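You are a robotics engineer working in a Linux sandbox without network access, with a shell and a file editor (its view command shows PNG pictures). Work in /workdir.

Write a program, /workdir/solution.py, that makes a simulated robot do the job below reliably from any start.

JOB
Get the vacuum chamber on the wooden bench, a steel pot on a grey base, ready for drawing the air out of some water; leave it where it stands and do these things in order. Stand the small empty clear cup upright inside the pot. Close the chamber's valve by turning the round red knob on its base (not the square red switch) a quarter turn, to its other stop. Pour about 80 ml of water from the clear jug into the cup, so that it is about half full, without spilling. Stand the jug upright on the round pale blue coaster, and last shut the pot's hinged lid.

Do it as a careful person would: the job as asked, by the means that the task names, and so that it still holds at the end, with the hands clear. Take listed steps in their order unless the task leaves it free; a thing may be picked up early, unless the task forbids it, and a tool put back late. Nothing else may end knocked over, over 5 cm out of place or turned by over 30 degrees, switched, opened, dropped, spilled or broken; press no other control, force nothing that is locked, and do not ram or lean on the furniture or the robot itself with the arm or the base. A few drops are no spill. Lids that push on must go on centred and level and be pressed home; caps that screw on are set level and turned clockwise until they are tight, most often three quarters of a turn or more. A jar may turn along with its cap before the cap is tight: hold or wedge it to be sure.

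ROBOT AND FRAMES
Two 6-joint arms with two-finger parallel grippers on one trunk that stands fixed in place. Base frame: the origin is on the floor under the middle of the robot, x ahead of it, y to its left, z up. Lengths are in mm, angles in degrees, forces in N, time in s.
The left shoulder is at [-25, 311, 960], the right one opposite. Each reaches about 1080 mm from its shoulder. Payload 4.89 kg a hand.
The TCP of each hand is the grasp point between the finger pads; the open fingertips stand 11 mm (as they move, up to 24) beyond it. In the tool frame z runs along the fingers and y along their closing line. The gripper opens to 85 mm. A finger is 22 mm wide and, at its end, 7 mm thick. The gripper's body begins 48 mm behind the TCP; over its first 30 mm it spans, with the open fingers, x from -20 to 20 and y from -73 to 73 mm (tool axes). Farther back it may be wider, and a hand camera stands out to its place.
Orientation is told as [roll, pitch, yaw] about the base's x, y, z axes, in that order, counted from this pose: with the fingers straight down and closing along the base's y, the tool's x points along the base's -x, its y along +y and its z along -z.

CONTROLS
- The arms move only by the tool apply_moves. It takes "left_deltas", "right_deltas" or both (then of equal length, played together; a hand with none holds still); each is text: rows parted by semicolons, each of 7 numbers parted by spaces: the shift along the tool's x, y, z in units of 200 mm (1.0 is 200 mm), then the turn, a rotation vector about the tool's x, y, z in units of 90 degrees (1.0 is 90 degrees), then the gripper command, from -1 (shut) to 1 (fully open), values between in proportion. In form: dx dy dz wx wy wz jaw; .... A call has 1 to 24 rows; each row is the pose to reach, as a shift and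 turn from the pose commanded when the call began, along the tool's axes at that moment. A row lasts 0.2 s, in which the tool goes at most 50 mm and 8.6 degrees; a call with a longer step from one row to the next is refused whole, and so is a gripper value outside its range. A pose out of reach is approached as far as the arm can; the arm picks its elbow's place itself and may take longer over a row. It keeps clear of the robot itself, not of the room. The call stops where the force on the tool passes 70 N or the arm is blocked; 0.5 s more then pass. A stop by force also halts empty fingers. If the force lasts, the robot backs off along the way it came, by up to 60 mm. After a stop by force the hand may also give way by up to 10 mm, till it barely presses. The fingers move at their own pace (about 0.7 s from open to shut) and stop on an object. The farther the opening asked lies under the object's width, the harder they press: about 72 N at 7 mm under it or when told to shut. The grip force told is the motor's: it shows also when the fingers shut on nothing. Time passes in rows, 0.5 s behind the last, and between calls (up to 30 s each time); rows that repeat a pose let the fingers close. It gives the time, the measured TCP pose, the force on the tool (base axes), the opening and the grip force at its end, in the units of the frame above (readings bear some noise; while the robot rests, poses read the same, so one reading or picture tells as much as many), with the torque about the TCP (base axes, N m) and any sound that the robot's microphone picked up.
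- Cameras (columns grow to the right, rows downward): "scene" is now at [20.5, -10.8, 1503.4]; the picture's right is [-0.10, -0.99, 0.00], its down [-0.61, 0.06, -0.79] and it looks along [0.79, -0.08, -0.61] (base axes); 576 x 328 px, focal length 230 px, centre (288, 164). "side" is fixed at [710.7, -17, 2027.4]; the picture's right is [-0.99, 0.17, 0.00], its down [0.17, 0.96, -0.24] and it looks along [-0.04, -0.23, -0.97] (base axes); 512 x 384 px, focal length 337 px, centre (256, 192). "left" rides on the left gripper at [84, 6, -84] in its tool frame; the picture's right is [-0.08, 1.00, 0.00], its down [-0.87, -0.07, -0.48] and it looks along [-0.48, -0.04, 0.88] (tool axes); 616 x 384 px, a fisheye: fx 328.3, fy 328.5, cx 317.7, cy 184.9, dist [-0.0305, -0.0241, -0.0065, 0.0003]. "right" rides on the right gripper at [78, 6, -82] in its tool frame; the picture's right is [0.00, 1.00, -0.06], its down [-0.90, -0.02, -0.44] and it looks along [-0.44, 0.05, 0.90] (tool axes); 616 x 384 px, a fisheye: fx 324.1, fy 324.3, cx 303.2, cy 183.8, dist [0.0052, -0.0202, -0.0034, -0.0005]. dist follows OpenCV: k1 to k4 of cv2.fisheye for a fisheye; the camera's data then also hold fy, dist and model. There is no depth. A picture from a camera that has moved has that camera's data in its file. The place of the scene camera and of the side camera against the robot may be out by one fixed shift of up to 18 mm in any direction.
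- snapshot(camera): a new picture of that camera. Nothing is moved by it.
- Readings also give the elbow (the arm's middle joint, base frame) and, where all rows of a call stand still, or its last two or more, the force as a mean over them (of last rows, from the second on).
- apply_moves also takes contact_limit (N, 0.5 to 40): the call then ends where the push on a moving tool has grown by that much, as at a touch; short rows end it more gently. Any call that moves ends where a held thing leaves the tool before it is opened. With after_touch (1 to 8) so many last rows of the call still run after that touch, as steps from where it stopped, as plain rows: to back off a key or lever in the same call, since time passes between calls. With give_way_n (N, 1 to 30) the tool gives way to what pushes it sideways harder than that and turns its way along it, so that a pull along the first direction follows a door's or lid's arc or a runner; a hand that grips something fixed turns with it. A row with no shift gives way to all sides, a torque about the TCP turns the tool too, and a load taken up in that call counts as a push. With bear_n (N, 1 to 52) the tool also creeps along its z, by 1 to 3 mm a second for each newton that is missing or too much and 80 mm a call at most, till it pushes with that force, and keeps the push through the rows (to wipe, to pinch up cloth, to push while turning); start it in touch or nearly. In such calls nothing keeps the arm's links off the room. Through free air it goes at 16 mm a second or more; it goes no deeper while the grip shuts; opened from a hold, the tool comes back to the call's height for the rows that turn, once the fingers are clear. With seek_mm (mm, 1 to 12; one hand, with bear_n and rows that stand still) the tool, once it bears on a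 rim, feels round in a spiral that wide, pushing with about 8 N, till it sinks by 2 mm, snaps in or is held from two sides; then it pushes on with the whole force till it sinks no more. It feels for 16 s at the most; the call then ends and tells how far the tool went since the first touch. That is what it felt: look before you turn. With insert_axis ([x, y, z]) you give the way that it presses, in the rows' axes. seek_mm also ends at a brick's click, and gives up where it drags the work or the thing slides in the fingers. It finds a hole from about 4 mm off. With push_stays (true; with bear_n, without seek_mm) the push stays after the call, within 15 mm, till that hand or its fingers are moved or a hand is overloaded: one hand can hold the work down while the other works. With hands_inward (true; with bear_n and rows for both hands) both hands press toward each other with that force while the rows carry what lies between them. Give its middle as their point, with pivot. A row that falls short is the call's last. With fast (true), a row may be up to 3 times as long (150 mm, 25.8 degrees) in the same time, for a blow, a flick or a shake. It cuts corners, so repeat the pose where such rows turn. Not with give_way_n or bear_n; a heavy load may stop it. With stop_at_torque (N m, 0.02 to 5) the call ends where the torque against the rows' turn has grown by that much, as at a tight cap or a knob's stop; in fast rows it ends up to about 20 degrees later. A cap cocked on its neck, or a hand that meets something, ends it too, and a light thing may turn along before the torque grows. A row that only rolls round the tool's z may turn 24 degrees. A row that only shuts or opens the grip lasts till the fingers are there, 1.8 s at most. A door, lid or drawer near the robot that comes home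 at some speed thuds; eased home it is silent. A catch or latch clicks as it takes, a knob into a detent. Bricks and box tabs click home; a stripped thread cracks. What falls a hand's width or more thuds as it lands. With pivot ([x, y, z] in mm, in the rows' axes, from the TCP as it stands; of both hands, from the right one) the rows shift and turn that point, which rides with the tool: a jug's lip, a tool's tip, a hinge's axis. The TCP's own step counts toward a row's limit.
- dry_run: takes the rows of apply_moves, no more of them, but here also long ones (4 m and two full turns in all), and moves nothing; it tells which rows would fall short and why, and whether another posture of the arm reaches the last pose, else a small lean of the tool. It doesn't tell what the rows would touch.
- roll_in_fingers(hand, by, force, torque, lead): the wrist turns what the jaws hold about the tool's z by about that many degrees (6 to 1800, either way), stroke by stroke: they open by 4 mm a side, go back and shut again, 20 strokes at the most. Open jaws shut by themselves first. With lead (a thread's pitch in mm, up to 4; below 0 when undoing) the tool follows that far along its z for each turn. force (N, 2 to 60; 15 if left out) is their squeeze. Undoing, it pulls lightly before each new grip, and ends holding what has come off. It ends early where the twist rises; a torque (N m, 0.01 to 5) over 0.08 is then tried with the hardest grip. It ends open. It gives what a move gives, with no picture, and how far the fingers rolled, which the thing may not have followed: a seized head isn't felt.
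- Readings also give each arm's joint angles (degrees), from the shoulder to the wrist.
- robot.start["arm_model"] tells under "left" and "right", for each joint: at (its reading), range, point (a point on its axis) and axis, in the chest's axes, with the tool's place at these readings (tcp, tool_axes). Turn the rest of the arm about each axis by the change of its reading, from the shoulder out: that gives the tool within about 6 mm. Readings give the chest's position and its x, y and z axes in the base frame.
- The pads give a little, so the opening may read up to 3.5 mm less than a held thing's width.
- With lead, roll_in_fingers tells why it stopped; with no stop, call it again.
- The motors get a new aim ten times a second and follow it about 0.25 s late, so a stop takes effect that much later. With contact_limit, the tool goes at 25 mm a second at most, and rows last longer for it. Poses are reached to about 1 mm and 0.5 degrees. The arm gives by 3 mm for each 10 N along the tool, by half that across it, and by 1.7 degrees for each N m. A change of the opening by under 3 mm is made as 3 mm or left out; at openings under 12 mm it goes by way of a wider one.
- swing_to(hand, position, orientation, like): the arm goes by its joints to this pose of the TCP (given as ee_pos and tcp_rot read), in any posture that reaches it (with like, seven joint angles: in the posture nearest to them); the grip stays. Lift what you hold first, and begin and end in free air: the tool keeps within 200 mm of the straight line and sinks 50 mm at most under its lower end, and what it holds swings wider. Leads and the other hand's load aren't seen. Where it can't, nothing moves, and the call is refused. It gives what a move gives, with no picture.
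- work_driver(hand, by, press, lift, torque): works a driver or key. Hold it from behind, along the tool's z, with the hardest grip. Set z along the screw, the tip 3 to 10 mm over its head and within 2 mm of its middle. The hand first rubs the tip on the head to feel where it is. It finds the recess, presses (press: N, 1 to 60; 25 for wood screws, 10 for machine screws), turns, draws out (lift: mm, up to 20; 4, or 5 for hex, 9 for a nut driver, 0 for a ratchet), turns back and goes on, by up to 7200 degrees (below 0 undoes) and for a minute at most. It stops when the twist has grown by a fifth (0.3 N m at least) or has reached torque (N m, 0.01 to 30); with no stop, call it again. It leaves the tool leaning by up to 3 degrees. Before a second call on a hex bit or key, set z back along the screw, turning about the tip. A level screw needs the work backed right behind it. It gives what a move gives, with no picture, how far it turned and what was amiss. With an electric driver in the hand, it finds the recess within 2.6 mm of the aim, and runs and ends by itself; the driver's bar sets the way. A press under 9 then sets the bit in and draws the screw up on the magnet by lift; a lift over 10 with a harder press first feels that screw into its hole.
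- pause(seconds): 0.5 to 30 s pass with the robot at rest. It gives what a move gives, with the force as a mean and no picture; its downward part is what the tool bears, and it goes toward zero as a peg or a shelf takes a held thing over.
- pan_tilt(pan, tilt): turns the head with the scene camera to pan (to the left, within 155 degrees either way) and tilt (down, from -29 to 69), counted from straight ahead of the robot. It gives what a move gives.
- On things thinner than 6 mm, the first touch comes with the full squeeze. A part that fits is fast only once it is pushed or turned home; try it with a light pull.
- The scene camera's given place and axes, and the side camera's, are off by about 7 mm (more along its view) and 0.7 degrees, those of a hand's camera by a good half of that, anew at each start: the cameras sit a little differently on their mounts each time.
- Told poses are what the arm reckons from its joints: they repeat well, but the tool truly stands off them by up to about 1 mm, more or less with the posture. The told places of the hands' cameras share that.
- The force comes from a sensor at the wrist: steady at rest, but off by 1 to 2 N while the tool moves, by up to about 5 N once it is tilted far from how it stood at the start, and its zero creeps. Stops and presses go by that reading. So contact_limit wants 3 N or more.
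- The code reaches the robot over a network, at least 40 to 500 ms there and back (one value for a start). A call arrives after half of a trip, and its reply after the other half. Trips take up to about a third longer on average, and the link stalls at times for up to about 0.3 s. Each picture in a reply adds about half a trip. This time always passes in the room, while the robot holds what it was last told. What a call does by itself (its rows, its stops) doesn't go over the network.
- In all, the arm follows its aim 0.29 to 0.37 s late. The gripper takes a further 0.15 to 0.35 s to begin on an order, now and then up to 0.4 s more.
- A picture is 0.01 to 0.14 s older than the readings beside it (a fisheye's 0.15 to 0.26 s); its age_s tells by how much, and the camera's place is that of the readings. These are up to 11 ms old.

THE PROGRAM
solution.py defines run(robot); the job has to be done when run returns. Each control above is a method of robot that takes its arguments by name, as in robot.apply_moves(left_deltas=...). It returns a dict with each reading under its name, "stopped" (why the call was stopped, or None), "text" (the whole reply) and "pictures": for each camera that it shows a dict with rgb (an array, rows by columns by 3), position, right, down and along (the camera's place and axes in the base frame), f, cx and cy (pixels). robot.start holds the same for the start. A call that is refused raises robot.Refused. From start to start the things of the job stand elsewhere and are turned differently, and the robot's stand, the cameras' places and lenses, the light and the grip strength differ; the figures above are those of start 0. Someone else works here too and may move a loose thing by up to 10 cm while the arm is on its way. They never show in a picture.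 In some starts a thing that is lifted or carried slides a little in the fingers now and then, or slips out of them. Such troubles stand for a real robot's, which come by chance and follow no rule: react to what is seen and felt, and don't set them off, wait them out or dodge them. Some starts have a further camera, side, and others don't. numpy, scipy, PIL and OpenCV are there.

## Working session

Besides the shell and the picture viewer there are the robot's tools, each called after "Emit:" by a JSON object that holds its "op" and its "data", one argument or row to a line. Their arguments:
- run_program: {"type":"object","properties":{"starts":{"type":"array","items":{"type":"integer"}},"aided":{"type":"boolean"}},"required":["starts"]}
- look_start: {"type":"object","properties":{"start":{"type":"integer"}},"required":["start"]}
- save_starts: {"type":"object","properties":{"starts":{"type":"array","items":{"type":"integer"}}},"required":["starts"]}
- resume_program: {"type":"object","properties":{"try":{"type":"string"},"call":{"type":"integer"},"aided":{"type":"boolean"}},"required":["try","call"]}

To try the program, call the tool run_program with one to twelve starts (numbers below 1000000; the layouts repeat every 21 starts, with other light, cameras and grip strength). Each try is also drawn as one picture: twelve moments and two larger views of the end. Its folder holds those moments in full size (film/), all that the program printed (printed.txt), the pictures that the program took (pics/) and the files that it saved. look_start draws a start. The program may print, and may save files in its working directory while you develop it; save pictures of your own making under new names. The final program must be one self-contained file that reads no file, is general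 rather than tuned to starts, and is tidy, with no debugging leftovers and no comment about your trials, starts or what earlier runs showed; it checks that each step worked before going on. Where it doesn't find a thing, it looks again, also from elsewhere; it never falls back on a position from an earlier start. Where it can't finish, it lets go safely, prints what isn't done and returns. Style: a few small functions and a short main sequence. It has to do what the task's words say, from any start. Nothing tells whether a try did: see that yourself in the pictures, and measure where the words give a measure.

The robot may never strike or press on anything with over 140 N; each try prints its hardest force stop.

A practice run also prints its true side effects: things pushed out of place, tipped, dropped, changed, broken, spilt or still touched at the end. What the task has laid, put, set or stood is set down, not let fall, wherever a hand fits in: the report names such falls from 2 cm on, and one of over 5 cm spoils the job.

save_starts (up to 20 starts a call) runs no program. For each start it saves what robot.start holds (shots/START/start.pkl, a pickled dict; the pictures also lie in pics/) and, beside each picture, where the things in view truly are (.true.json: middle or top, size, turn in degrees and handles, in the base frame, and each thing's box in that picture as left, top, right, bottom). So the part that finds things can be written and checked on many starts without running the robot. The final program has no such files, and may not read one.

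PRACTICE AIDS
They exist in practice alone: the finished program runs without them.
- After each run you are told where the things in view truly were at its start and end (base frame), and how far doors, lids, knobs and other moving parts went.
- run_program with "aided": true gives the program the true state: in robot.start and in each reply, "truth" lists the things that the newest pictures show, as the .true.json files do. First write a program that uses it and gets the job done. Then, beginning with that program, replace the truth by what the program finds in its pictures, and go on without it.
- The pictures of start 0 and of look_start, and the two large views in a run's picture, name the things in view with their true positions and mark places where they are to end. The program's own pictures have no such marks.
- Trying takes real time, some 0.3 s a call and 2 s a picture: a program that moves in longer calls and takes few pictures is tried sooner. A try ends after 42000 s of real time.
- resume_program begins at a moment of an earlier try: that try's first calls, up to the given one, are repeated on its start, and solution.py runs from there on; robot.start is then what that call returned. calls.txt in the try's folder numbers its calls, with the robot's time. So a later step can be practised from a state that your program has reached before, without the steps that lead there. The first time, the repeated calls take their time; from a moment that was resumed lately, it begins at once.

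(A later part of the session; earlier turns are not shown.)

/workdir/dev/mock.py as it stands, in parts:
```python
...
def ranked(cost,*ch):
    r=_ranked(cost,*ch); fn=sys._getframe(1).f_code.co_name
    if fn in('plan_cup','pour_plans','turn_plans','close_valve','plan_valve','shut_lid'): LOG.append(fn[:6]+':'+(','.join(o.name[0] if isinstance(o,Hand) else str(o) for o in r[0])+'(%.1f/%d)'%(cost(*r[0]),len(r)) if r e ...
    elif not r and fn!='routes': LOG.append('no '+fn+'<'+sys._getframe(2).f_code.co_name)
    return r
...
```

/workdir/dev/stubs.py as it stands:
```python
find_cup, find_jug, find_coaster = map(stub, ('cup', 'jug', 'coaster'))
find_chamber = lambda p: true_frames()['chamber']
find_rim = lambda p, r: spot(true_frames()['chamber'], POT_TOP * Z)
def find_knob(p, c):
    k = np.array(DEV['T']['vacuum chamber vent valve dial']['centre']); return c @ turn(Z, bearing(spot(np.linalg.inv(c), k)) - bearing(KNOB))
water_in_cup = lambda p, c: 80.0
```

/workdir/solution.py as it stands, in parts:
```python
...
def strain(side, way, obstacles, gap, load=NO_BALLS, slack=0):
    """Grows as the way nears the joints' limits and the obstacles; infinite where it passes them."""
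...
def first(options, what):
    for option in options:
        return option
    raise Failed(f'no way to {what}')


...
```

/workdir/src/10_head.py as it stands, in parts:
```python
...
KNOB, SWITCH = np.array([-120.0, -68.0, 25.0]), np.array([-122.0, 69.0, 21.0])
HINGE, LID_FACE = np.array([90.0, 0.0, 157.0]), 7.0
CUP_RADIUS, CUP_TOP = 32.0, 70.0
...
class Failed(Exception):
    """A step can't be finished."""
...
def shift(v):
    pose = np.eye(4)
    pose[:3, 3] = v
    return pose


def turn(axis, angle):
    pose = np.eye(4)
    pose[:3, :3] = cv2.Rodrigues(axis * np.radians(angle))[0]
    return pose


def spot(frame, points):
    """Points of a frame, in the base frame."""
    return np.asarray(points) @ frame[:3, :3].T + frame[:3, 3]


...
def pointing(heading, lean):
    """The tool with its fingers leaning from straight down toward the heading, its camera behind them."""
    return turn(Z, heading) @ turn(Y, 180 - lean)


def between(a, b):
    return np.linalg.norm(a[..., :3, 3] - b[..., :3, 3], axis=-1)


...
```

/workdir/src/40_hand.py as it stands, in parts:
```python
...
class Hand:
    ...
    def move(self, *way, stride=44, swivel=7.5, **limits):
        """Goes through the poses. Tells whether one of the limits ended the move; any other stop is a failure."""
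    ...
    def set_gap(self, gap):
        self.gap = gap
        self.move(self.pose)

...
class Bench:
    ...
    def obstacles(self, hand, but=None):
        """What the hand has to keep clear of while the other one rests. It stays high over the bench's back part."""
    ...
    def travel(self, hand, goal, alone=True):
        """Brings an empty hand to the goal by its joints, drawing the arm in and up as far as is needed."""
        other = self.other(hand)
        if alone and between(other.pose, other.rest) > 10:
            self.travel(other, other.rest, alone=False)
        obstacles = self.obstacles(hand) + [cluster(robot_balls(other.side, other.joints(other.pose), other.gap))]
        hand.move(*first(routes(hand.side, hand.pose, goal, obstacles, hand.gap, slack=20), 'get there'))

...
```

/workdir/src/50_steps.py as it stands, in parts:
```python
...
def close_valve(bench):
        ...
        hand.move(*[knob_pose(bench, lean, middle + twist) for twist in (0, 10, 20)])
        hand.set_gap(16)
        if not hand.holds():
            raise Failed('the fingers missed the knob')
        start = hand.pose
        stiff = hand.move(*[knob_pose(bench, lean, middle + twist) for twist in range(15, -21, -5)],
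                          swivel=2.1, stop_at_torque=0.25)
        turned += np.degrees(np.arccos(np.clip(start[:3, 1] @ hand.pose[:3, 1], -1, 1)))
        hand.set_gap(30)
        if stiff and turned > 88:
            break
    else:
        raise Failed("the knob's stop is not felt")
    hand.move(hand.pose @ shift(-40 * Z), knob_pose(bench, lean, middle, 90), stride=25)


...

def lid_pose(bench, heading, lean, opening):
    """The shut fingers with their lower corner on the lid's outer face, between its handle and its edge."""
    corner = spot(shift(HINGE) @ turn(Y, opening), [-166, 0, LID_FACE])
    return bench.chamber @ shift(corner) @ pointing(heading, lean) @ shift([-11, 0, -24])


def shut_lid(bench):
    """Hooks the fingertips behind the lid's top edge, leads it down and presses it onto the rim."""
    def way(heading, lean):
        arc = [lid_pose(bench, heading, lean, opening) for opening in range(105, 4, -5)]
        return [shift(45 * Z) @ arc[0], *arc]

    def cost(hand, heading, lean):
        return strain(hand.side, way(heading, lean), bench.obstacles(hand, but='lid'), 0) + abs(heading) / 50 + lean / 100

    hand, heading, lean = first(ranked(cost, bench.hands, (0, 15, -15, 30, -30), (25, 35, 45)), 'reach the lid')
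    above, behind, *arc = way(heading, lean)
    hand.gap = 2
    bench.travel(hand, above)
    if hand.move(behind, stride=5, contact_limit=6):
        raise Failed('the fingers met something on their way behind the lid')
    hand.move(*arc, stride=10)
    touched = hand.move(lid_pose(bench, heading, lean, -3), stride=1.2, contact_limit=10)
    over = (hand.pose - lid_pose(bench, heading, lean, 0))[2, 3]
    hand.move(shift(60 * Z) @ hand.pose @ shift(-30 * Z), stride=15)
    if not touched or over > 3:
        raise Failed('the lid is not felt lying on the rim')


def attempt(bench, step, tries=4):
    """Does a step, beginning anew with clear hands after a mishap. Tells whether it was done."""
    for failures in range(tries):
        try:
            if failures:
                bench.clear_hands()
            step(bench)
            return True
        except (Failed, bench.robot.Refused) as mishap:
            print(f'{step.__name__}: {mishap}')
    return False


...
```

```bash
cd /workdir; grep -v "survey\|find_\|locate" runs/011_start4/log.txt | sed "s/'stopped in row \([0-9]*\) ([a-z]* hand)': /STOP\1 /; s/the force on the tool changed by as much as was asked[^}]*/touch/" | cut -c1-230 | head -72
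```

```text
32 t=65.5 (4s) stand_cup>take>travel r  [404.5, -436.6, 974.4] [0.1, -0.3, -47.8] F[0.1, 0.4, -0.2] gap 85.1/0.0  
33 t=65.5 (1s) stand_cup>take>picture snapshot {'camera': 'right'} pic13 
34 t=66.9 (1s) stand_cup>take r  [403.3, -437.2, 915.5] [0.0, 0.5, -47.8] F[0.0, 0.3, -0.1] gap 85.1/0.0  
35 t=69.8 (3s) stand_cup>take r {'contact_limit': 6} [405.2, -437.3, 864.7] [0.0, -0.2, -48.3] F[0.2, 0.4, 0.3] gap 85.1/0.0  
36 t=72.0 (3s) stand_cup>take>set_gap r  [405.3, -437.3, 865.2] [0.0, -0.2, -48.3] F[0.0, 0.2, 3.3] gap 65.3/48.1   cup=([405, -437, 841], 96.0, 0)
37 t=76.1 (6s) stand_cup>carry r  [417.5, -395.7, 1054.1] [0.0, -0.2, -47.8] F[0.2, 0.4, -0.2] gap 65.3/48.5   cup=([417, -395, 1030], 96.0, 0)
38 t=80.2 (5s) stand_cup>carry r  [496.1, -175.8, 1055.6] [0.3, 0.1, -47.8] F[0.0, 0.2, -0.2] gap 65.3/48.3   cup=([496, -175, 1031], 96.0, 0)
39 t=84.1 (5s) stand_cup>carry r  [531.0, -77.7, 939.2] [-0.4, 0.1, -48.3] F[-0.1, -0.1, -0.4] gap 65.3/48.4   cup=([530, -77, 915], 96.0, 1)
40 t=87.6 (5s) stand_cup>set_down r {'contact_limit': 5} [531.5, -77.8, 921.8] [-0.4, 0.1, -48.3] F[0.3, -0.1, 0.4] gap 65.3/48.3 {STOP14 'touch}  cup=([531, -78, 897], 96.0, 1)
41 t=88.9 (2s) stand_cup>set_down>set_gap r  [531.5, -77.8, 921.8] [-0.4, 0.1, -48.3] F[0.5, -0.2, -0.5] gap 71.6/0.1   cup=([531, -78, 897], 96.0, 0)
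42 t=91.0 (2s) stand_cup r  [530.3, -77.4, 1054.9] [0.1, -0.1, -47.9] F[0.0, 0.8, 0.0] gap 71.6/0.2  
43 t=94.6 (4s) stand_cup>look>travel r  [509.9, -132.7, 1037.6] [0.1, 30.0, -104.9] F[0.4, -0.8, -0.6] gap 85.1/0.0  
44 t=94.6 (1s) stand_cup>look>picture snapshot {'camera': 'right'} pic14 
45 t=98.4 (3s) close_valve>travel>travel r  [384.2, -516.9, 1339.4] [0.4, 0.1, -40.1] F[0.6, 0.5, 0.0] gap 85.1/0.1  
46 t=101.7 (3s) close_valve>travel l  [546.9, 146.0, 1151.0] [6.9, -17.2, 11.1] F[0.1, -0.2, -0.2] gap 85.1/0.1  
47 t=104.6 (3s) close_valve>travel l  [344.8, -134.3, 922.0] [0.0, -30.2, -2.9] F[0.3, -0.7, 0.9] gap 85.1/0.1  
48 t=105.5 (1s) close_valve l  [345.0, -135.3, 922.9] [0.0, -29.7, -2.9] F[0.5, -0.4, 1.2] gap 85.1/0.1  
49 t=105.5 (1s) close_valve>picture snapshot {'camera': 'left'} pic15 
50 t=107.1 (1s) close_valve l  [374.2, -136.0, 870.5] [0.1, -30.1, -3.4] F[0.1, -0.1, 1.1] gap 29.7/0.0  
51 t=109.4 (2s) close_valve l {'contact_limit': 7} [388.8, -137.1, 845.0] [0.1, -30.1, -3.4] F[0.5, 0.2, 1.3] gap 29.7/0.0  
52 t=110.7 (1s) close_valve l  [389.0, -141.4, 844.8] [22.7, -27.9, -14.5] F[0.6, -1.2, 0.4] gap 29.7/0.1  
53 t=112.2 (2s) close_valve>set_gap l  [389.0, -141.7, 844.8] [22.7, -27.9, -14.5] F[0.5, -0.8, 0.3] gap 21.4/65.0  
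54 t=116.9 (8s) close_valve l {'stop_at_torque': 0.25} [389.4, -131.5, 844.7] [-22.9, -28.2, 7.9] F[1.4, 1.0, 3.8] gap 21.4/64.7   dial=49.8
55 t=118.4 (2s) close_valve>set_gap l  [389.5, -131.3, 843.5] [-22.9, -28.2, 7.9] F[0.3, 0.5, 0.9] gap 30.0/0.1  
56 t=120.3 (2s) close_valve l  [389.0, -141.6, 844.1] [22.8, -27.8, -14.8] F[0.5, -0.5, 0.7] gap 30.0/0.1  
57 t=122.5 (3s) close_valve>set_gap l  [389.0, -141.3, 844.1] [23.1, -27.8, -14.9] F[0.5, 2.8, 1.7] gap 21.1/49.8   dial=49.3
58 t=127.2 (9s) close_valve l {'stop_at_torque': 0.25} [389.6, -131.7, 844.0] [-22.9, -28.1, 7.7] F[0.4, 4.0, 0.7] gap 20.8/50.1   dial=8.8
59 t=128.3 (2s) close_valve>set_gap l  [389.3, -132.8, 844.0] [-22.9, -28.1, 7.7] F[0.2, 0.8, 0.8] gap 30.7/0.0   dial=8.9
60 t=130.2 (2s) close_valve l  [389.6, -141.4, 844.0] [22.5, -27.8, -14.4] F[1.0, -0.8, 0.5] gap 30.7/0.0  
61 t=132.3 (3s) close_valve>set_gap l  [389.6, -141.4, 844.0] [22.5, -27.8, -14.4] F[0.7, -0.7, 0.6] gap 21.1/49.6  
62 t=134.2 (3s) close_valve l {'stop_at_torque': 0.25} [389.6, -138.8, 844.4] [11.4, -29.5, -9.0] F[0.6, -1.7, 0.9] gap 20.8/49.3 {STOP7 'the torque grew by the amount asked; the commanded pose is now the measured one'}  dial=1.5
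63 t=135.5 (2s) close_valve>set_gap l  [389.5, -138.9, 844.4] [11.9, -29.4, -9.3] F[0.4, -1.0, 0.9] gap 30.4/0.3   dial=1.9
64 t=137.0 (1s) close_valve l  [344.2, -134.1, 923.0] [-0.2, -29.8, -3.3] F[0.5, 0.0, 0.2] gap 30.4/0.0  
69 t=153.4 (7s) pour_water>take>travel l  [571.5, 376.1, 1067.3] [-0.1, -10.2, 37.0] F[-0.2, 0.2, -0.1] gap 85.1/0.0  
70 t=153.4 (1s) pour_water>take>picture snapshot {'camera': 'left'} pic18 
71 t=155.7 (3s) pour_water>take l  [504.5, 332.4, 984.9] [0.4, -29.9, 36.8] F[-0.1, -1.6, 0.7] gap 45.2/0.0  
72 t=158.6 (3s) pour_water>take l {'contact_limit': 6} [524.8, 348.0, 940.9] [-0.4, -30.0, 37.3] F[0.1, -0.9, 0.6] gap 45.2/0.0  
73 t=160.2 (2s) pour_water>take>set_gap l  [524.4, 347.9, 941.4] [-0.5, -30.0, 37.4] F[0.8, -0.8, 4.0] gap 17.2/83.2   jug=([557, 372, 890], -143.0, 0)
74 t=164.4 (6s) pour_water>carry l  [486.4, 287.8, 975.7] [0.5, -29.7, -29.3] F[0.4, 0.5, -8.0] gap 17.2/82.3   jug=([522, 268, 924], 151.0, 1)
75 t=168.3 (6s) pour_water>carry l  [508.3, 197.9, 1042.8] [-0.1, -8.2, -78.3] F[0.3, 0.7, -8.7] gap 17.2/82.7   jug=([512, 179, 980], 101.0, 22)
76 t=172.2 (6s) pour_water>carry l  [508.0, 27.7, 1091.9] [0.2, 15.3, -78.2] F[-0.2, -1.2, -8.4] gap 17.2/82.4   jug=([507, 35, 1027], 102.0, 45)
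77 t=175.4 (5s) pour_water>travel r  [514.4, -185.4, 1023.1] [34.8, 30.2, -35.6] F[0.3, -1.4, -1.0] gap 85.1/0.0   jug=([507, 35, 1027], 101.0, 45)
78 t=175.4 (2s) pour_water>fill_cup>picture snapshot {'camera': 'right'} pic19 
    water_in_cup 80.0 0.0s
79 t=176.5 (1s) pour_water l  [508.7, 28.4, 1092.2] [-0.3, 15.3, -77.9] F[-0.2, -0.5, -8.5] gap 17.2/82.5   jug=([507, 35, 1027], 102.0, 45)
80 t=179.7 (5s) pour_water>travel r  [384.0, -517.9, 1338.7] [0.5, -0.2, -40.0] F[0.3, 0.2, -0.3] gap 85.1/0.0   jug=([507, 35, 1027], 102.0, 44)
81 t=183.2 (6s) pour_water>put_jug>carry l  [512.0, 179.8, 1082.7] [0.1, 7.8, -77.8] F[-0.2, -0.5, -8.2] gap 17.2/82.5   jug=([513, 177, 1017], 102.0, 37)
82 t=186.6 (5s) pour_water>put_jug>carry l  [524.8, 219.5, 962.2] [0.4, -30.2, -93.2] F[0.2, 1.5, -7.6] gap 17.2/82.9   jug=([523, 178, 911], 87.0, 1)
83 t=189.4 (5s) pour_water>put_jug>set_down l {'contact_limit': 5} [525.3, 220.0, 949.7] [0.2, -30.4, -93.1] F[0.0, 0.6, -5.5] gap 17.2/83.2 {STOP11 'touch}  jug=([523, 179, 898], 87.0, 1)
84 t=190.7 (2s) pour_water>put_jug>set_down>set_gap l  [525.4, 219.2, 949.6] [0.2, -30.4, -93.1] F[0.1, 1.4, 0.1] gap 45.2/0.1   jug=([523, 178, 898], 88.0, 0)
85 t=192.8 (2s) pour_water>put_jug l  [526.8, 262.5, 1038.0] [-0.3, -29.9, -93.3] F[0.1, 1.1, -0.2] gap 45.2/0.0  
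90 t=205.0 (5s) shut_lid>travel l  [670.0, -85.1, 1193.5] [0.3, -25.1, -3.3] F[0.4, 0.1, 0.9] gap 1.3/0.1  
91 t=207.7 (3s) shut_lid l {'contact_limit': 6} [670.3, -85.2, 1147.9] [-0.2, -25.1, -3.5] F[-0.3, -0.1, 1.2] gap 1.3/0.1  
92 t=211.4 (7s) shut_lid l  [527.4, -76.5, 1126.4] [0.1, -25.0, -3.2] F[1.2, 0.1, 1.2] gap 2.0/0.0   lid=53.7
93 t=214.9 (9s) shut_lid l  [456.3, -73.8, 1010.9] [0.1, -24.9, -3.3] F[0.4, 0.1, 0.7] gap 2.0/0.0   lid=5.4
94 t=219.4 (10s) shut_lid l {'contact_limit': 10} [454.7, -72.7, 995.0] [-0.2, -25.2, -3.5] F[0.6, 0.1, 1.5] gap 0.0/72.8 {STOP20 'touch}  lid=-0.0
95 t=220.3 (2s) shut_lid l  [450.6, -71.6, 1024.6] [-0.2, -25.2, -3.5] F[0.3, -0.3, 0.1] gap 2.0/0.1 {STOP3 'the held thing left the tool; the commanded pose is now the measured one'}  lid=0.3
96 t=222.0 (2s) clear_hands l  [429.2, -70.6, 1110.2] [-0.2, -25.2, -3.6] F[0.3, 0.2, -0.1] gap 2.0/0.0  
97 t=226.2 (5s) clear_hands>travel l  [383.9, 518.1, 1339.5] [-0.3, 0.0, 40.0] F[0.3, 0.6, -0.9] gap 2.0/0.1  
98 t=230.7 (5s) shut_lid>travel l  [670.8, -84.1, 1189.4] [0.3, -24.8, -3.4] F[-0.1, 0.4, 1.0] gap 2.0/0.2  
99 t=233.2 (3s) shut_lid l {'contact_limit': 6} [670.8, -85.3, 1148.0] [0.2, -24.8, -3.4] F[0.1, -0.2, 0.9] gap 2.0/0.0  
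100 t=236.9 (4s) shut_lid l  [531.7, -76.6, 1129.7] [-0.4, -25.4, -3.1] F[0.0, 0.2, 0.6] gap 2.0/0.1  
101 t=240.6 (5s) shut_lid l  [456.2, -72.9, 1018.4] [0.0, -25.8, -3.2] F[1.6, 0.3, 16.5] gap 2.0/0.1   lid=-0.0
102 t=242.2 (3s) shut_lid l {'contact_limit': 10} [455.2, -73.2, 1018.0] [0.2, -25.3, -3.6] F[-1.7, 0.7, 1.6] gap 2.0/0.0 {STOP5 'touch} 
103 t=244.1 (3s) shut_lid l  [443.9, -72.7, 1105.0] [0.2, -24.7, -3.6] F[0.3, 0.4, 0.3] gap 2.0/0.1  
104 t=245.8 (2s) clear_hands l  [423.4, -71.6, 1190.3] [0.2, -24.7, -3.6] F[0.1, 0.5, -0.1] gap 2.0/0.0  
105 t=249.8 (5s) clear_hands>travel l  [384.4, 517.1, 1339.1] [-0.3, 0.0, 40.2] F[0.5, -0.1, -0.2] gap 2.0/0.0  
106 t=254.3 (5s) shut_lid>travel l  [668.5, -85.5, 1190.4] [0.2, -25.0, -3.6] F[0.3, 0.2, 1.0] gap 2.0/0.0  
107 t=256.8 (3s) shut_lid l {'contact_limit': 6} [669.9, -85.1, 1147.7] [0.1, -25.0, -3.7] F[0.3, 0.4, 0.9] gap 2.0/0.1  
108 t=260.5 (4s) shut_lid l  [527.1, -77.2, 1127.2] [0.0, -24.8, -3.1] F[0.0, 0.3, 0.6] gap 2.0/0.1  
109 t=264.0 (4s) shut_lid l  [456.8, -73.3, 1018.4] [0.0, -25.9, -2.9] F[4.2, 0.3, 13.8] gap 1.3/0.0  
110 t=265.5 (3s) shut_lid l {'contact_limit': 10} [456.4, -73.8, 1018.4] [-0.3, -25.6, -3.0] F[-1.5, -0.1, 3.3] gap 2.0/0.1 {STOP5 'touch} 
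```

```bash
cd /workdir; python3 - <<'E'
s=open('src/10_head.py').read()
s=s.replace("HINGE, LID_FACE = np.array([90.0, 0.0, 157.0]), 7.0","HINGE = np.array([90.0, 0.0, 157.0])\nLID_EDGE, LID_HANDLE = np.array([-166.0, 0.0, 7.0]), np.array([-145.0, 0.0, 34.0])  # from the hinge, when shut")
open('src/10_head.py','w').write(s)
s=open('src/50_steps.py').read()
a=s.index("def lid_pose"); b=s.index("def attempt")
s=s[:a]+'''def shut_lid(bench):
    """Hooks the fingertips behind the lid's top edge, leads it down, and presses it home by its handle."""
    def arc(heading, lean, on_lid, on_tool, openings):
        places = [spot(shift(HINGE) @ turn(Y, opening), on_lid) for opening in openings]
        return [bench.chamber @ shift(place) @ pointing(heading, lean) @ shift(-np.array(on_tool)) for place in places]

    def leading(*aim):
        way = arc(*aim, LID_EDGE, [11, 0, 24], range(106, 9, -6))
        return [shift(45 * Z) @ way[0], *way, way[-1] @ shift(-55 * Z)]

    def cost(hand, heading, lean):
        return strain(hand.side, leading(heading, lean), bench.obstacles(hand, 'lid'), 14) + abs(heading) / 50 + lean / 100

    hand, *aim = first(ranked(cost, bench.hands, (0, 15, -15, 30, -30), (25, 35, 45)), 'reach the lid')
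    above, behind, *down = leading(*aim)
    over, shut, beyond = arc(*aim, LID_HANDLE, [0, 0, 28.5], (16, 0, -4))
    hand.gap = 14
    bench.travel(hand, above)
    if hand.move(behind, stride=5, contact_limit=6):
        raise Failed('the fingers met something on their way behind the lid')
    hand.move(*down, over, stride=10)
    for force in (8, 20, 40):
        if hand.move(beyond, stride=2.5, contact_limit=force) and between(hand.pose, shut) < 4:
            return
    raise Failed('the lid is not felt lying on the rim')


'''+s[b:]
s=s.replace("""        hand.set_gap(30)
        if stiff and turned > 88:
            break
    else:
        raise Failed("the knob's stop is not felt")
""","""        if stiff and turned > 85:
            break
        hand.set_gap(30)
    else:
        raise Failed("the knob's stop is not felt")
    axle = bench.chamber @ shift(KNOB)
    hand.set_gap(19)
    hand.move(axle @ turn(X, -4) @ np.linalg.inv(axle) @ hand.pose, swivel=1)
    hand.set_gap(30)
""")
open('src/50_steps.py','w').write(s)
E
sed -i 's/85, 59)/85, 60)/' src/40_hand.py; sed -i 's/{59:/{60:/g' dev/mock.py
cat src/[1245]*.py dev/log.py dev/stubs.py > solution.py
```

```text
(no output)
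```

Emit:
{"op": "run_program", "data": {
  "starts": [22,23,24,26,27,28,29,31,32,33],
  "aided": true
}}

```text
start 22: the program ran to its end; ended at 285 s after 115 calls; force stops 0; side effects: none; picture: runs/012_start22/film.png
truly, at the start (base frame, mm): mixing cup middle [682.0, -344.0, 844.0], turned -102.0 degrees; vacuum chamber pot top [743.0, -194.0, 865.0], turned -88.0 degrees; vacuum chamber vent valve dial middle [625.0, -265.0, 834.0], turned to 90.0 degrees (shut 0.0, open 90.0); water jug middle [648.0, 294.0, 893.0], turned -178.0 degrees; resin coaster middle [633.0, 25.0, 813.0], turned 106.0 degrees; vacuum chamber lid middle [842.0, -191.0, 1058.0], turned to 95.0 degrees (shut 0.0, open 95.0)
truly, at the end (base frame, mm): mixing cup middle [742.0, -194.0, 900.0], turned -105.0 degrees; vacuum chamber pot top [743.0, -194.0, 865.0], turned -88.0 degrees; vacuum chamber vent valve dial middle [625.0, -265.0, 834.0], turned to 0.0 degrees (shut 0.0, open 90.0); water jug middle [613.0, 29.0, 901.0], turned 167.0 degrees; resin coaster middle [633.0, 25.0, 813.0], turned 106.0 degrees; vacuum chamber lid middle [741.0, -194.0, 967.0], turned to -0.0 degrees (shut 0.0, open 95.0)
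truly, parts that move: vacuum chamber vent valve dial turns from 0 (shut) to 90 (open) degrees: 90 at the start, -0 to 90 on the way, 0 at the end; vacuum chamber lid turns from 0 (shut) to 95 (open) degrees: 95 at the start, -0 to 95 on the way, -0 at the end; vacuum chamber pump switch turns from 0 (shut) to 44 (open) degrees: -0 at the start, -0 to -0 on the way, -0 at the end; switch opener lever turns from 60 (shut) to 0 (open) degrees: 60 at the start, 60 to 60 on the way, 60 at the end; vacuum chamber gauge needle turns from 0 (shut) to 245 (open) degrees: -0 at the start, -0 to -0 on the way, -0 at the end; hot-swap board test button slides from 0 (shut) to 2 (open) mm: -0 at the start, -0 to -0 on the way, -0 at the end; test keyboard system key slides from 0 (shut) to 4 (open) mm: -0 at the start, -0 to -0 on the way, -0 at the end; test keyboard shift key slides from 0 (shut) to 4 (open) mm: -0 at the start, -0 to -0 on the way, -0 at the end
stand_cup: the fingers missed the cup
All done.
camera errors [[-0.0, -0.0, 0.0], [-0.0, -0.0, 0.0]]

start 23: the program ran to its end; ended at 276 s after 99 calls; force stops 0; side effects: none; picture: runs/012_start23/film.png
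truly, at the start (base frame, mm): mixing cup middle [796.0, -436.0, 838.0], turned -45.0 degrees; vacuum chamber pot top [740.0, 16.0, 859.0], turned -88.0 degrees; vacuum chamber vent valve dial middle [622.0, -55.0, 828.0], turned to 90.0 degrees (shut 0.0, open 90.0); water jug middle [638.0, 353.0, 887.0], turned 144.0 degrees; resin coaster middle [711.0, 188.0, 807.0], turned 171.0 degrees; vacuum chamber lid middle [839.0, 19.0, 1052.0], turned to 95.0 degrees (shut 0.0, open 95.0)
truly, at the end (base frame, mm): mixing cup middle [740.0, 16.0, 894.0], turned -45.0 degrees; vacuum chamber pot top [740.0, 16.0, 859.0], turned -88.0 degrees; vacuum chamber vent valve dial middle [622.0, -55.0, 828.0], turned to 0.0 degrees (shut 0.0, open 90.0); water jug middle [711.0, 203.0, 895.0], turned 91.0 degrees; resin coaster middle [711.0, 188.0, 807.0], turned 171.0 degrees; vacuum chamber lid middle [738.0, 16.0, 961.0], turned to -0.0 degrees (shut 0.0, open 95.0)
truly, parts that move: vacuum chamber vent valve dial turns from 0 (shut) to 90 (open) degrees: 90 at the start, -0 to 90 on the way, 0 at the end; vacuum chamber lid turns from 0 (shut) to 95 (open) degrees: 95 at the start, -0 to 95 on the way, -0 at the end; vacuum chamber pump switch turns from 0 (shut) to 44 (open) degrees: -0 at the start, -0 to -0 on the way, -0 at the end; switch opener lever turns from 60 (shut) to 0 (open) degrees: 60 at the start, 60 to 60 on the way, 60 at the end; test keyboard control key slides from 0 (shut) to 4 (open) mm: -0 at the start, -0 to -0 on the way, -0 at the end; test keyboard system key slides from 0 (shut) to 4 (open) mm: -0 at the start, -0 to -0 on the way, -0 at the end; test keyboard shift key slides from 0 (shut) to 4 (open) mm: -0 at the start, -0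 to -0 on the way, -0 at the end; test keyboard alt key slides from 0 (shut) to 4 (open) mm: -0 at the start, -0 to -0 on the way, -0 at the end
All done.
camera errors [[-0.0, 0.0, 0.0], [-0.0, -0.0, 0.0]]

start 24: the program ran to its end; ended at 239 s after 101 calls; force stops 0; side effects: none; picture: runs/012_start24/film.png
truly, at the start (base frame, mm): mixing cup middle [419.0, -286.0, 827.0], turned -165.0 degrees; vacuum chamber pot top [519.0, 53.0, 848.0], turned -88.0 degrees; vacuum chamber vent valve dial middle [401.0, -19.0, 817.0], turned to 90.0 degrees (shut 0.0, open 90.0); water jug middle [452.0, 459.0, 876.0], turned -20.0 degrees; resin coaster middle [437.0, 316.0, 796.0], turned 151.0 degrees; vacuum chamber lid middle [618.0, 56.0, 1041.0], turned to 95.0 degrees (shut 0.0, open 95.0); switch opener lever middle [728.0, 405.0, 1008.0], turned to 60.0 degrees (shut 60.0, open 0.0)
truly, at the end (base frame, mm): mixing cup middle [519.0, 52.0, 883.0], turned -171.0 degrees; vacuum chamber pot top [519.0, 53.0, 848.0], turned -88.0 degrees; vacuum chamber vent valve dial middle [401.0, -19.0, 817.0], turned to 0.0 degrees (shut 0.0, open 90.0); water jug middle [446.0, 335.0, 884.0], turned 63.0 degrees; resin coaster middle [437.0, 316.0, 796.0], turned 151.0 degrees; vacuum chamber lid middle [516.0, 53.0, 950.0], turned to -0.0 degrees (shut 0.0, open 95.0)
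truly, parts that move: vacuum chamber vent valve dial turns from 0 (shut) to 90 (open) degrees: 90 at the start, -0 to 90 on the way, 0 at the end; vacuum chamber lid turns from 0 (shut) to 95 (open) degrees: 95 at the start, -0 to 95 on the way, -0 at the end; switch opener lever turns from 60 (shut) to 0 (open) degrees: 60 at the start, 60 to 60 on the way, 60 at the end; vacuum chamber pump switch turns from 0 (shut) to 44 (open) degrees: -0 at the start, -0 to -0 on the way, -0 at the end; vacuum chamber gauge needle turns from 0 (shut) to 245 (open) degrees: -0 at the start, -0 to -0 on the way, -0 at the end; test keyboard control key slides from 0 (shut) to 4 (open) mm: -0 at the start, -0 to -0 on the way, -0 at the end; test keyboard system key slides from 0 (shut) to 4 (open) mm: -0 at the start, -0 to -0 on the way, -0 at the end; test keyboard alt key slides from 0 (shut) to 4 (open) mm: -0 at the start, -0 to -0 on the way, -0 at the end
All done.
camera errors [[-0.0, -0.0, -0.0], [-0.0, -0.0, -0.0]]

start 26: the program ran to its end; ended at 285 s after 103 calls; force stops 0; side effects: none; picture: runs/012_start26/film.png
truly, at the start (base frame, mm): mixing cup middle [440.0, -304.0, 845.0], turned -2.0 degrees; vacuum chamber pot top [513.0, -73.0, 865.0], turned -95.0 degrees; vacuum chamber vent valve dial middle [387.0, -130.0, 834.0], turned to 90.0 degrees (shut 0.0, open 90.0); water jug middle [502.0, 134.0, 893.0], turned 123.0 degrees; resin coaster middle [440.0, 316.0, 813.0], turned 99.0 degrees; vacuum chamber lid middle [611.0, -81.0, 1058.0], turned to 95.0 degrees (shut 0.0, open 95.0)
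truly, at the end (base frame, mm): mixing cup middle [514.0, -73.0, 901.0], turned -2.0 degrees; vacuum chamber pot top [513.0, -73.0, 865.0], turned -95.0 degrees; vacuum chamber vent valve dial middle [387.0, -130.0, 834.0], turned to 0.0 degrees (shut 0.0, open 90.0); water jug middle [429.0, 300.0, 901.0], turned -124.0 degrees; resin coaster middle [440.0, 316.0, 813.0], turned 99.0 degrees; vacuum chamber lid middle [510.0, -72.0, 968.0], turned to -0.0 degrees (shut 0.0, open 95.0)
truly, parts that move: vacuum chamber vent valve dial turns from 0 (shut) to 90 (open) degrees: 90 at the start, -0 to 90 on the way, 0 at the end; vacuum chamber lid turns from 0 (shut) to 95 (open) degrees: 95 at the start, -0 to 95 on the way, -0 at the end; vacuum chamber pump switch turns from 0 (shut) to 44 (open) degrees: -0 at the start, -0 to -0 on the way, -0 at the end; switch opener lever turns from 60 (shut) to 0 (open) degrees: 60 at the start, 60 to 60 on the way, 60 at the end; hot-swap board test button slides from 0 (shut) to 2 (open) mm: -0 at the start, -0 to -0 on the way, -0 at the end; vacuum chamber gauge needle turns from 0 (shut) to 245 (open) degrees: -0 at the start, -0 to -0 on the way, -0 at the end; test keyboard control key slides from 0 (shut) to 4 (open) mm: -0 at the start, -0 to -0 on the way, -0 at the end; test keyboard shift key slides from 0 (shut) to 4 (open) mm: -0 at the start, -0 to -0 on the way, -0 at the end
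All done.
camera errors [[-0.0, 0.0, 0.0], [-0.0, -0.0, 0.0]]

start 27: the program ran to its end; ended at 268 s after 101 calls; force stops 0; side effects: none; picture: runs/012_start27/film.png
truly, at the start (base frame, mm): mixing cup middle [908.0, 124.0, 834.0], turned -21.0 degrees; vacuum chamber pot top [719.0, 419.0, 855.0], turned -38.0 degrees; vacuum chamber vent valve dial middle [698.0, 283.0, 824.0], turned to 90.0 degrees (shut 0.0, open 90.0); water jug middle [442.0, 591.0, 883.0], turned 128.0 degrees; resin coaster middle [524.0, 449.0, 803.0], turned -53.0 degrees; vacuum chamber lid middle [781.0, 497.0, 1048.0], turned to 95.0 degrees (shut 0.0, open 95.0)
truly, at the end (base frame, mm): mixing cup middle [725.0, 423.0, 890.0], turned 23.0 degrees; vacuum chamber pot top [719.0, 419.0, 855.0], turned -38.0 degrees; vacuum chamber vent valve dial middle [698.0, 283.0, 824.0], turned to 0.0 degrees (shut 0.0, open 90.0); water jug middle [517.0, 468.0, 891.0], turned 113.0 degrees; resin coaster middle [524.0, 449.0, 803.0], turned -53.0 degrees; vacuum chamber lid middle [718.0, 417.0, 957.0], turned to -0.0 degrees (shut 0.0, open 95.0); switch opener lever middle [535.0, 782.0, 1015.0], turned to 60.0 degrees (shut 60.0, open 0.0)
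truly, parts that move: vacuum chamber vent valve dial turns from 0 (shut) to 90 (open) degrees: 90 at the start, -0 to 90 on the way, 0 at the end; vacuum chamber lid turns from 0 (shut) to 95 (open) degrees: 95 at the start, -0 to 95 on the way, -0 at the end; vacuum chamber pump switch turns from 0 (shut) to 44 (open) degrees: -0 at the start, -0 to -0 on the way, -0 at the end; switch opener lever turns from 60 (shut) to 0 (open) degrees: 60 at the start, 60 to 60 on the way, 60 at the end; hot-swap board test button slides from 0 (shut) to 2 (open) mm: -0 at the start, -0 to -0 on the way, -0 at the end; test keyboard control key slides from 0 (shut) to 4 (open) mm: -0 at the start, -0 to -0 on the way, -0 at the end; test keyboard system key slides from 0 (shut) to 4 (open) mm: -0 at the start, -0 to -0 on the way, -0 at the end; test keyboard shift key slides from 0 (shut) to 4 (open) mm: -0 at the start, -0 to -0 on the way, -0 at the end
All done.
camera errors [[-0.0, 0.0, -0.0], [-0.0, 0.0, 0.0]]

start 28: the program ran to its end; ended at 236 s after 99 calls; force stops 0; side effects: none; picture: runs/012_start28/film.png
truly, at the start (base frame, mm): mixing cup middle [828.0, -407.0, 830.0], turned 81.0 degrees; vacuum chamber pot top [757.0, -83.0, 851.0], turned -87.0 degrees; vacuum chamber vent valve dial middle [641.0, -156.0, 820.0], turned to 90.0 degrees (shut 0.0, open 90.0); water jug middle [754.0, 362.0, 879.0], turned 95.0 degrees; resin coaster middle [635.0, 146.0, 799.0], turned -174.0 degrees; vacuum chamber lid middle [851.0, -79.0, 1044.0], turned to 91.3 degrees (shut 0.0, open 95.0)
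truly, at the end (base frame, mm): mixing cup middle [758.0, -83.0, 886.0], turned 81.0 degrees; vacuum chamber pot top [757.0, -83.0, 851.0], turned -87.0 degrees; vacuum chamber vent valve dial middle [641.0, -156.0, 820.0], turned to 0.0 degrees (shut 0.0, open 90.0); water jug middle [639.0, 166.0, 887.0], turned 78.0 degrees; resin coaster middle [635.0, 146.0, 799.0], turned -174.0 degrees; vacuum chamber lid middle [755.0, -83.0, 953.0], turned to -0.0 degrees (shut 0.0, open 95.0)
truly, parts that move: vacuum chamber vent valve dial turns from 0 (shut) to 90 (open) degrees: 90 at the start, -0 to 90 on the way, 0 at the end; vacuum chamber lid turns from 0 (shut) to 95 (open) degrees: 91.3 at the start, -0 to 91.3 on the way, -0 at the end; vacuum chamber pump switch turns from 0 (shut) to 44 (open) degrees: -0 at the start, -0 to -0 on the way, -0 at the end; switch opener lever turns from 60 (shut) to 0 (open) degrees: 60 at the start, 60 to 60 on the way, 60 at the end; vacuum chamber gauge needle turns from 0 (shut) to 245 (open) degrees: -0 at the start, -0 to -0 on the way, -0 at the end; test keyboard shift key slides from 0 (shut) to 4 (open) mm: -0 at the start, -0 to -0 on the way, -0 at the end; test keyboard space key slides from 0 (shut) to 4 (open) mm: -0 at the start, -0 to -0 on the way, -0 at the end; test keyboard control key slides from 0 (shut) to 4 (open) mm: -0 at the start, -0 to -0 on the way, -0 at the end
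All done.
camera errors [[-0.0, 0.0, -0.0], [0.0, 0.0, -0.0]]

start 29: the program ran to its end; ended at 279 s after 117 calls; force stops 0; side effects: none; picture: runs/012_start29/film.png
truly, at the start (base frame, mm): mixing cup middle [455.0, -433.0, 830.0], turned 46.0 degrees; vacuum chamber pot top [427.0, 16.0, 851.0], turned -84.0 degrees; vacuum chamber vent valve dial middle [315.0, -64.0, 820.0], turned to 90.0 degrees (shut 0.0, open 90.0); water jug middle [414.0, 371.0, 879.0], turned 83.0 degrees; resin coaster middle [325.0, 206.0, 799.0], turned -116.0 degrees; vacuum chamber lid middle [526.0, 26.0, 1044.0], turned to 95.0 degrees (shut 0.0, open 95.0); switch opener lever middle [621.0, 393.0, 1011.0], turned to 60.0 degrees (shut 60.0, open 0.0)
truly, at the end (base frame, mm): mixing cup middle [427.0, 16.0, 886.0], turned 39.0 degrees; vacuum chamber pot top [427.0, 16.0, 851.0], turned -84.0 degrees; vacuum chamber vent valve dial middle [315.0, -64.0, 820.0], turned to 0.0 degrees (shut 0.0, open 90.0); water jug middle [322.0, 226.0, 887.0], turned 100.0 degrees; resin coaster middle [324.0, 204.0, 799.0], turned -116.0 degrees; vacuum chamber lid middle [425.0, 16.0, 953.0], turned to -0.0 degrees (shut 0.0, open 95.0); switch opener lever middle [621.0, 393.0, 1011.0], turned to 60.0 degrees (shut 60.0, open 0.0)
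truly, parts that move: vacuum chamber vent valve dial turns from 0 (shut) to 90 (open) degrees: 90 at the start, -0 to 90 on the way, 0 at the end; vacuum chamber lid turns from 0 (shut) to 95 (open) degrees: 95 at the start, -0 to 95 on the way, -0 at the end; switch opener lever turns from 60 (shut) to 0 (open) degrees: 60 at the start, 60 to 60 on the way, 60 at the end; vacuum chamber pump switch turns from 0 (shut) to 44 (open) degrees: -0 at the start, -0 to -0 on the way, -0 at the end; switch force tester probe slides from 0 (shut) to 46 (open) mm: 0 at the start, 0 to 0 on the way, 0 at the end; vacuum chamber gauge needle turns from 0 (shut) to 245 (open) degrees: -0 at the start, -0 to -0 on the way, -0 at the end; test keyboard control key slides from 0 (shut) to 4 (open) mm: -0 at the start, -0 to -0 on the way, -0 at the end; test keyboard system key slides from 0 (shut) to 4 (open) mm: -0 at the start, -0 to -0 on the way, -0 at the end
All done.
camera errors [[0.0, -0.0, -0.0], [0.0, 0.0, -0.0]]

start 31: the program ran to its end; ended at 259 s after 104 calls; force stops 0; side effects: none; picture: runs/012_start31/film.png
truly, at the start (base frame, mm): mixing cup middle [559.0, -291.0, 826.0], turned -114.0 degrees; vacuum chamber pot top [526.0, 71.0, 847.0], turned -88.0 degrees; vacuum chamber vent valve dial middle [409.0, -1.0, 816.0], turned to 90.0 degrees (shut 0.0, open 90.0); water jug middle [462.0, 406.0, 875.0], turned -79.0 degrees; resin coaster middle [476.0, 250.0, 795.0], turned -86.0 degrees; vacuum chamber lid middle [625.0, 75.0, 1040.0], turned to 95.0 degrees (shut 0.0, open 95.0)
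truly, at the end (base frame, mm): mixing cup middle [525.0, 71.0, 882.0], turned -114.0 degrees; vacuum chamber pot top [526.0, 71.0, 847.0], turned -88.0 degrees; vacuum chamber vent valve dial middle [409.0, -1.0, 816.0], turned to 0.0 degrees (shut 0.0, open 90.0); water jug middle [480.0, 268.0, 883.0], turned 78.0 degrees; resin coaster middle [476.0, 250.0, 795.0], turned -86.0 degrees; vacuum chamber lid middle [524.0, 71.0, 949.0], turned to -0.0 degrees (shut 0.0, open 95.0); switch opener lever middle [687.0, 541.0, 1007.0], turned to 60.0 degrees (shut 60.0, open 0.0)
truly, parts that move: vacuum chamber vent valve dial turns from 0 (shut) to 90 (open) degrees: 90 at the start, -0 to 90 on the way, 0 at the end; vacuum chamber lid turns from 0 (shut) to 95 (open) degrees: 95 at the start, -0 to 95 on the way, -0 at the end; vacuum chamber pump switch turns from 0 (shut) to 44 (open) degrees: -0 at the start, -0 to -0 on the way, -0 at the end; switch opener lever turns from 60 (shut) to 0 (open) degrees: 60 at the start, 60 to 60 on the way, 60 at the end; printed case brass insert slides from 0 (shut) to 4 (open) mm: 0 at the start, 0 to 0 on the way, 0 at the end; hot-swap board test button slides from 0 (shut) to 2 (open) mm: -0 at the start, -0 to -0 on the way, -0 at the end; test keyboard control key slides from 0 (shut) to 4 (open) mm: -0 at the start, -0 to -0 on the way, -0 at the end; test keyboard system key slides from 0 (shut) to 4 (open) mm: -0 at the start, -0 to -0 on the way, -0 at the end
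All done.
camera errors [[-0.0, -0.0, 0.0], [0.0, -0.0, 0.0]]

start 32: the program ran to its end; ended at 328 s after 135 calls; force stops 0; side effects: none; picture: runs/012_start32/film.png
truly, at the start (base frame, mm): mixing cup middle [1010.0, -236.0, 840.0], turned 128.0 degrees; vacuum chamber pot top [830.0, 121.0, 860.0], turned -50.0 degrees; vacuum chamber vent valve dial middle [782.0, -8.0, 829.0], turned to 90.0 degrees (shut 0.0, open 90.0); water jug middle [491.0, 416.0, 888.0], turned 44.0 degrees; resin coaster middle [644.0, 205.0, 808.0], turned -45.0 degrees; vacuum chamber lid middle [906.0, 185.0, 1053.0], turned to 94.8 degrees (shut 0.0, open 95.0)
truly, at the end (base frame, mm): mixing cup middle [847.0, 125.0, 896.0], turned 128.0 degrees; vacuum chamber pot top [830.0, 121.0, 860.0], turned -50.0 degrees; vacuum chamber vent valve dial middle [782.0, -8.0, 829.0], turned to 0.0 degrees (shut 0.0, open 90.0); water jug middle [481.0, 372.0, 888.0], turned -90.0 degrees; resin coaster middle [644.0, 205.0, 808.0], turned -45.0 degrees; vacuum chamber lid middle [906.0, 185.0, 1053.0], turned to 94.9 degrees (shut 0.0, open 95.0)
truly, parts that move: vacuum chamber vent valve dial turns from 0 (shut) to 90 (open) degrees: 90 at the start, -0 to 90 on the way, 0 at the end; vacuum chamber lid turns from 0 (shut) to 95 (open) degrees: 94.8 at the start, 94.8 to 94.9 on the way, 94.9 at the end; vacuum chamber pump switch turns from 0 (shut) to 44 (open) degrees: -0 at the start, -0 to -0 on the way, -0 at the end; switch opener lever turns from 60 (shut) to 0 (open) degrees: 60 at the start, 60 to 60 on the way, 60 at the end; vacuum chamber gauge needle turns from 0 (shut) to 245 (open) degrees: -0 at the start, -0 to -0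 on the way, -0 at the end; test keyboard control key slides from 0 (shut) to 4 (open) mm: -0 at the start, -0 to -0 on the way, -0 at the end; test keyboard system key slides from 0 (shut) to 4 (open) mm: -0 at the start, -0 to -0 on the way, -0 at the end; test keyboard alt key slides from 0 (shut) to 4 (open) mm: -0 at the start, -0 to -0 on the way, -0 at the end
pour_water: the left hand fell short of its aim
pour_water: the left hand fell short of its aim
pour_water: the left hand fell short of its aim
pour_water: the left hand fell short of its aim
Not done: pour water, stand jug, shut lid
camera errors [[0.0, -0.0, 0.0], [0.0, 0.0, 0.0]]

start 33: the program ran to its end; ended at 286 s after 117 calls; force stops 0; side effects: none; picture: runs/012_start33/film.png
truly, at the start (base frame, mm): mixing cup middle [972.0, -44.0, 826.0], turned -125.0 degrees; vacuum chamber pot top [808.0, 148.0, 847.0], turned -47.0 degrees; vacuum chamber vent valve dial middle [766.0, 17.0, 816.0], turned to 90.0 degrees (shut 0.0, open 90.0); water jug middle [447.0, 443.0, 875.0], turned 135.0 degrees; resin coaster middle [635.0, 273.0, 795.0], turned -159.0 degrees; vacuum chamber lid middle [880.0, 216.0, 1040.0], turned to 95.0 degrees (shut 0.0, open 95.0)
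truly, at the end (base frame, mm): mixing cup middle [822.0, 159.0, 882.0], turned -126.0 degrees; vacuum chamber pot top [808.0, 148.0, 847.0], turned -47.0 degrees; vacuum chamber vent valve dial middle [766.0, 17.0, 816.0], turned to 0.0 degrees (shut 0.0, open 90.0); water jug middle [629.0, 281.0, 883.0], turned 133.0 degrees; resin coaster middle [643.0, 265.0, 795.0], turned -160.0 degrees; vacuum chamber lid middle [806.0, 147.0, 949.0], turned to -0.0 degrees (shut 0.0, open 95.0); switch opener lever middle [603.0, 553.0, 1007.0], turned to 60.0 degrees (shut 60.0, open 0.0)
truly, parts that move: vacuum chamber vent valve dial turns from 0 (shut) to 90 (open) degrees: 90 at the start, -0 to 90 on the way, 0 at the end; vacuum chamber lid turns from 0 (shut) to 95 (open) degrees: 95 at the start, -0 to 95 on the way, -0 at the end; vacuum chamber pump switch turns from 0 (shut) to 44 (open) degrees: -0 at the start, -0 to -0 on the way, -0 at the end; switch opener lever turns from 60 (shut) to 0 (open) degrees: 60 at the start, 60 to 60 on the way, 60 at the end; vacuum chamber gauge needle turns from 0 (shut) to 245 (open) degrees: -0 at the start, -0 to -0 on the way, -0 at the end; hot-swap board test button slides from 0 (shut) to 2 (open) mm: -0 at the start, -0 to -0 on the way, -0 at the end; test keyboard control key slides from 0 (shut) to 4 (open) mm: -0 at the start, -0 to -0 on the way, -0 at the end; test keyboard system key slides from 0 (shut) to 4 (open) mm: -0 at the start, -0 to -0 on the way, -0 at the end
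All done.
camera errors [[0.0, -0.0, -0.0], [0.0, 0.0, -0.0]]
```

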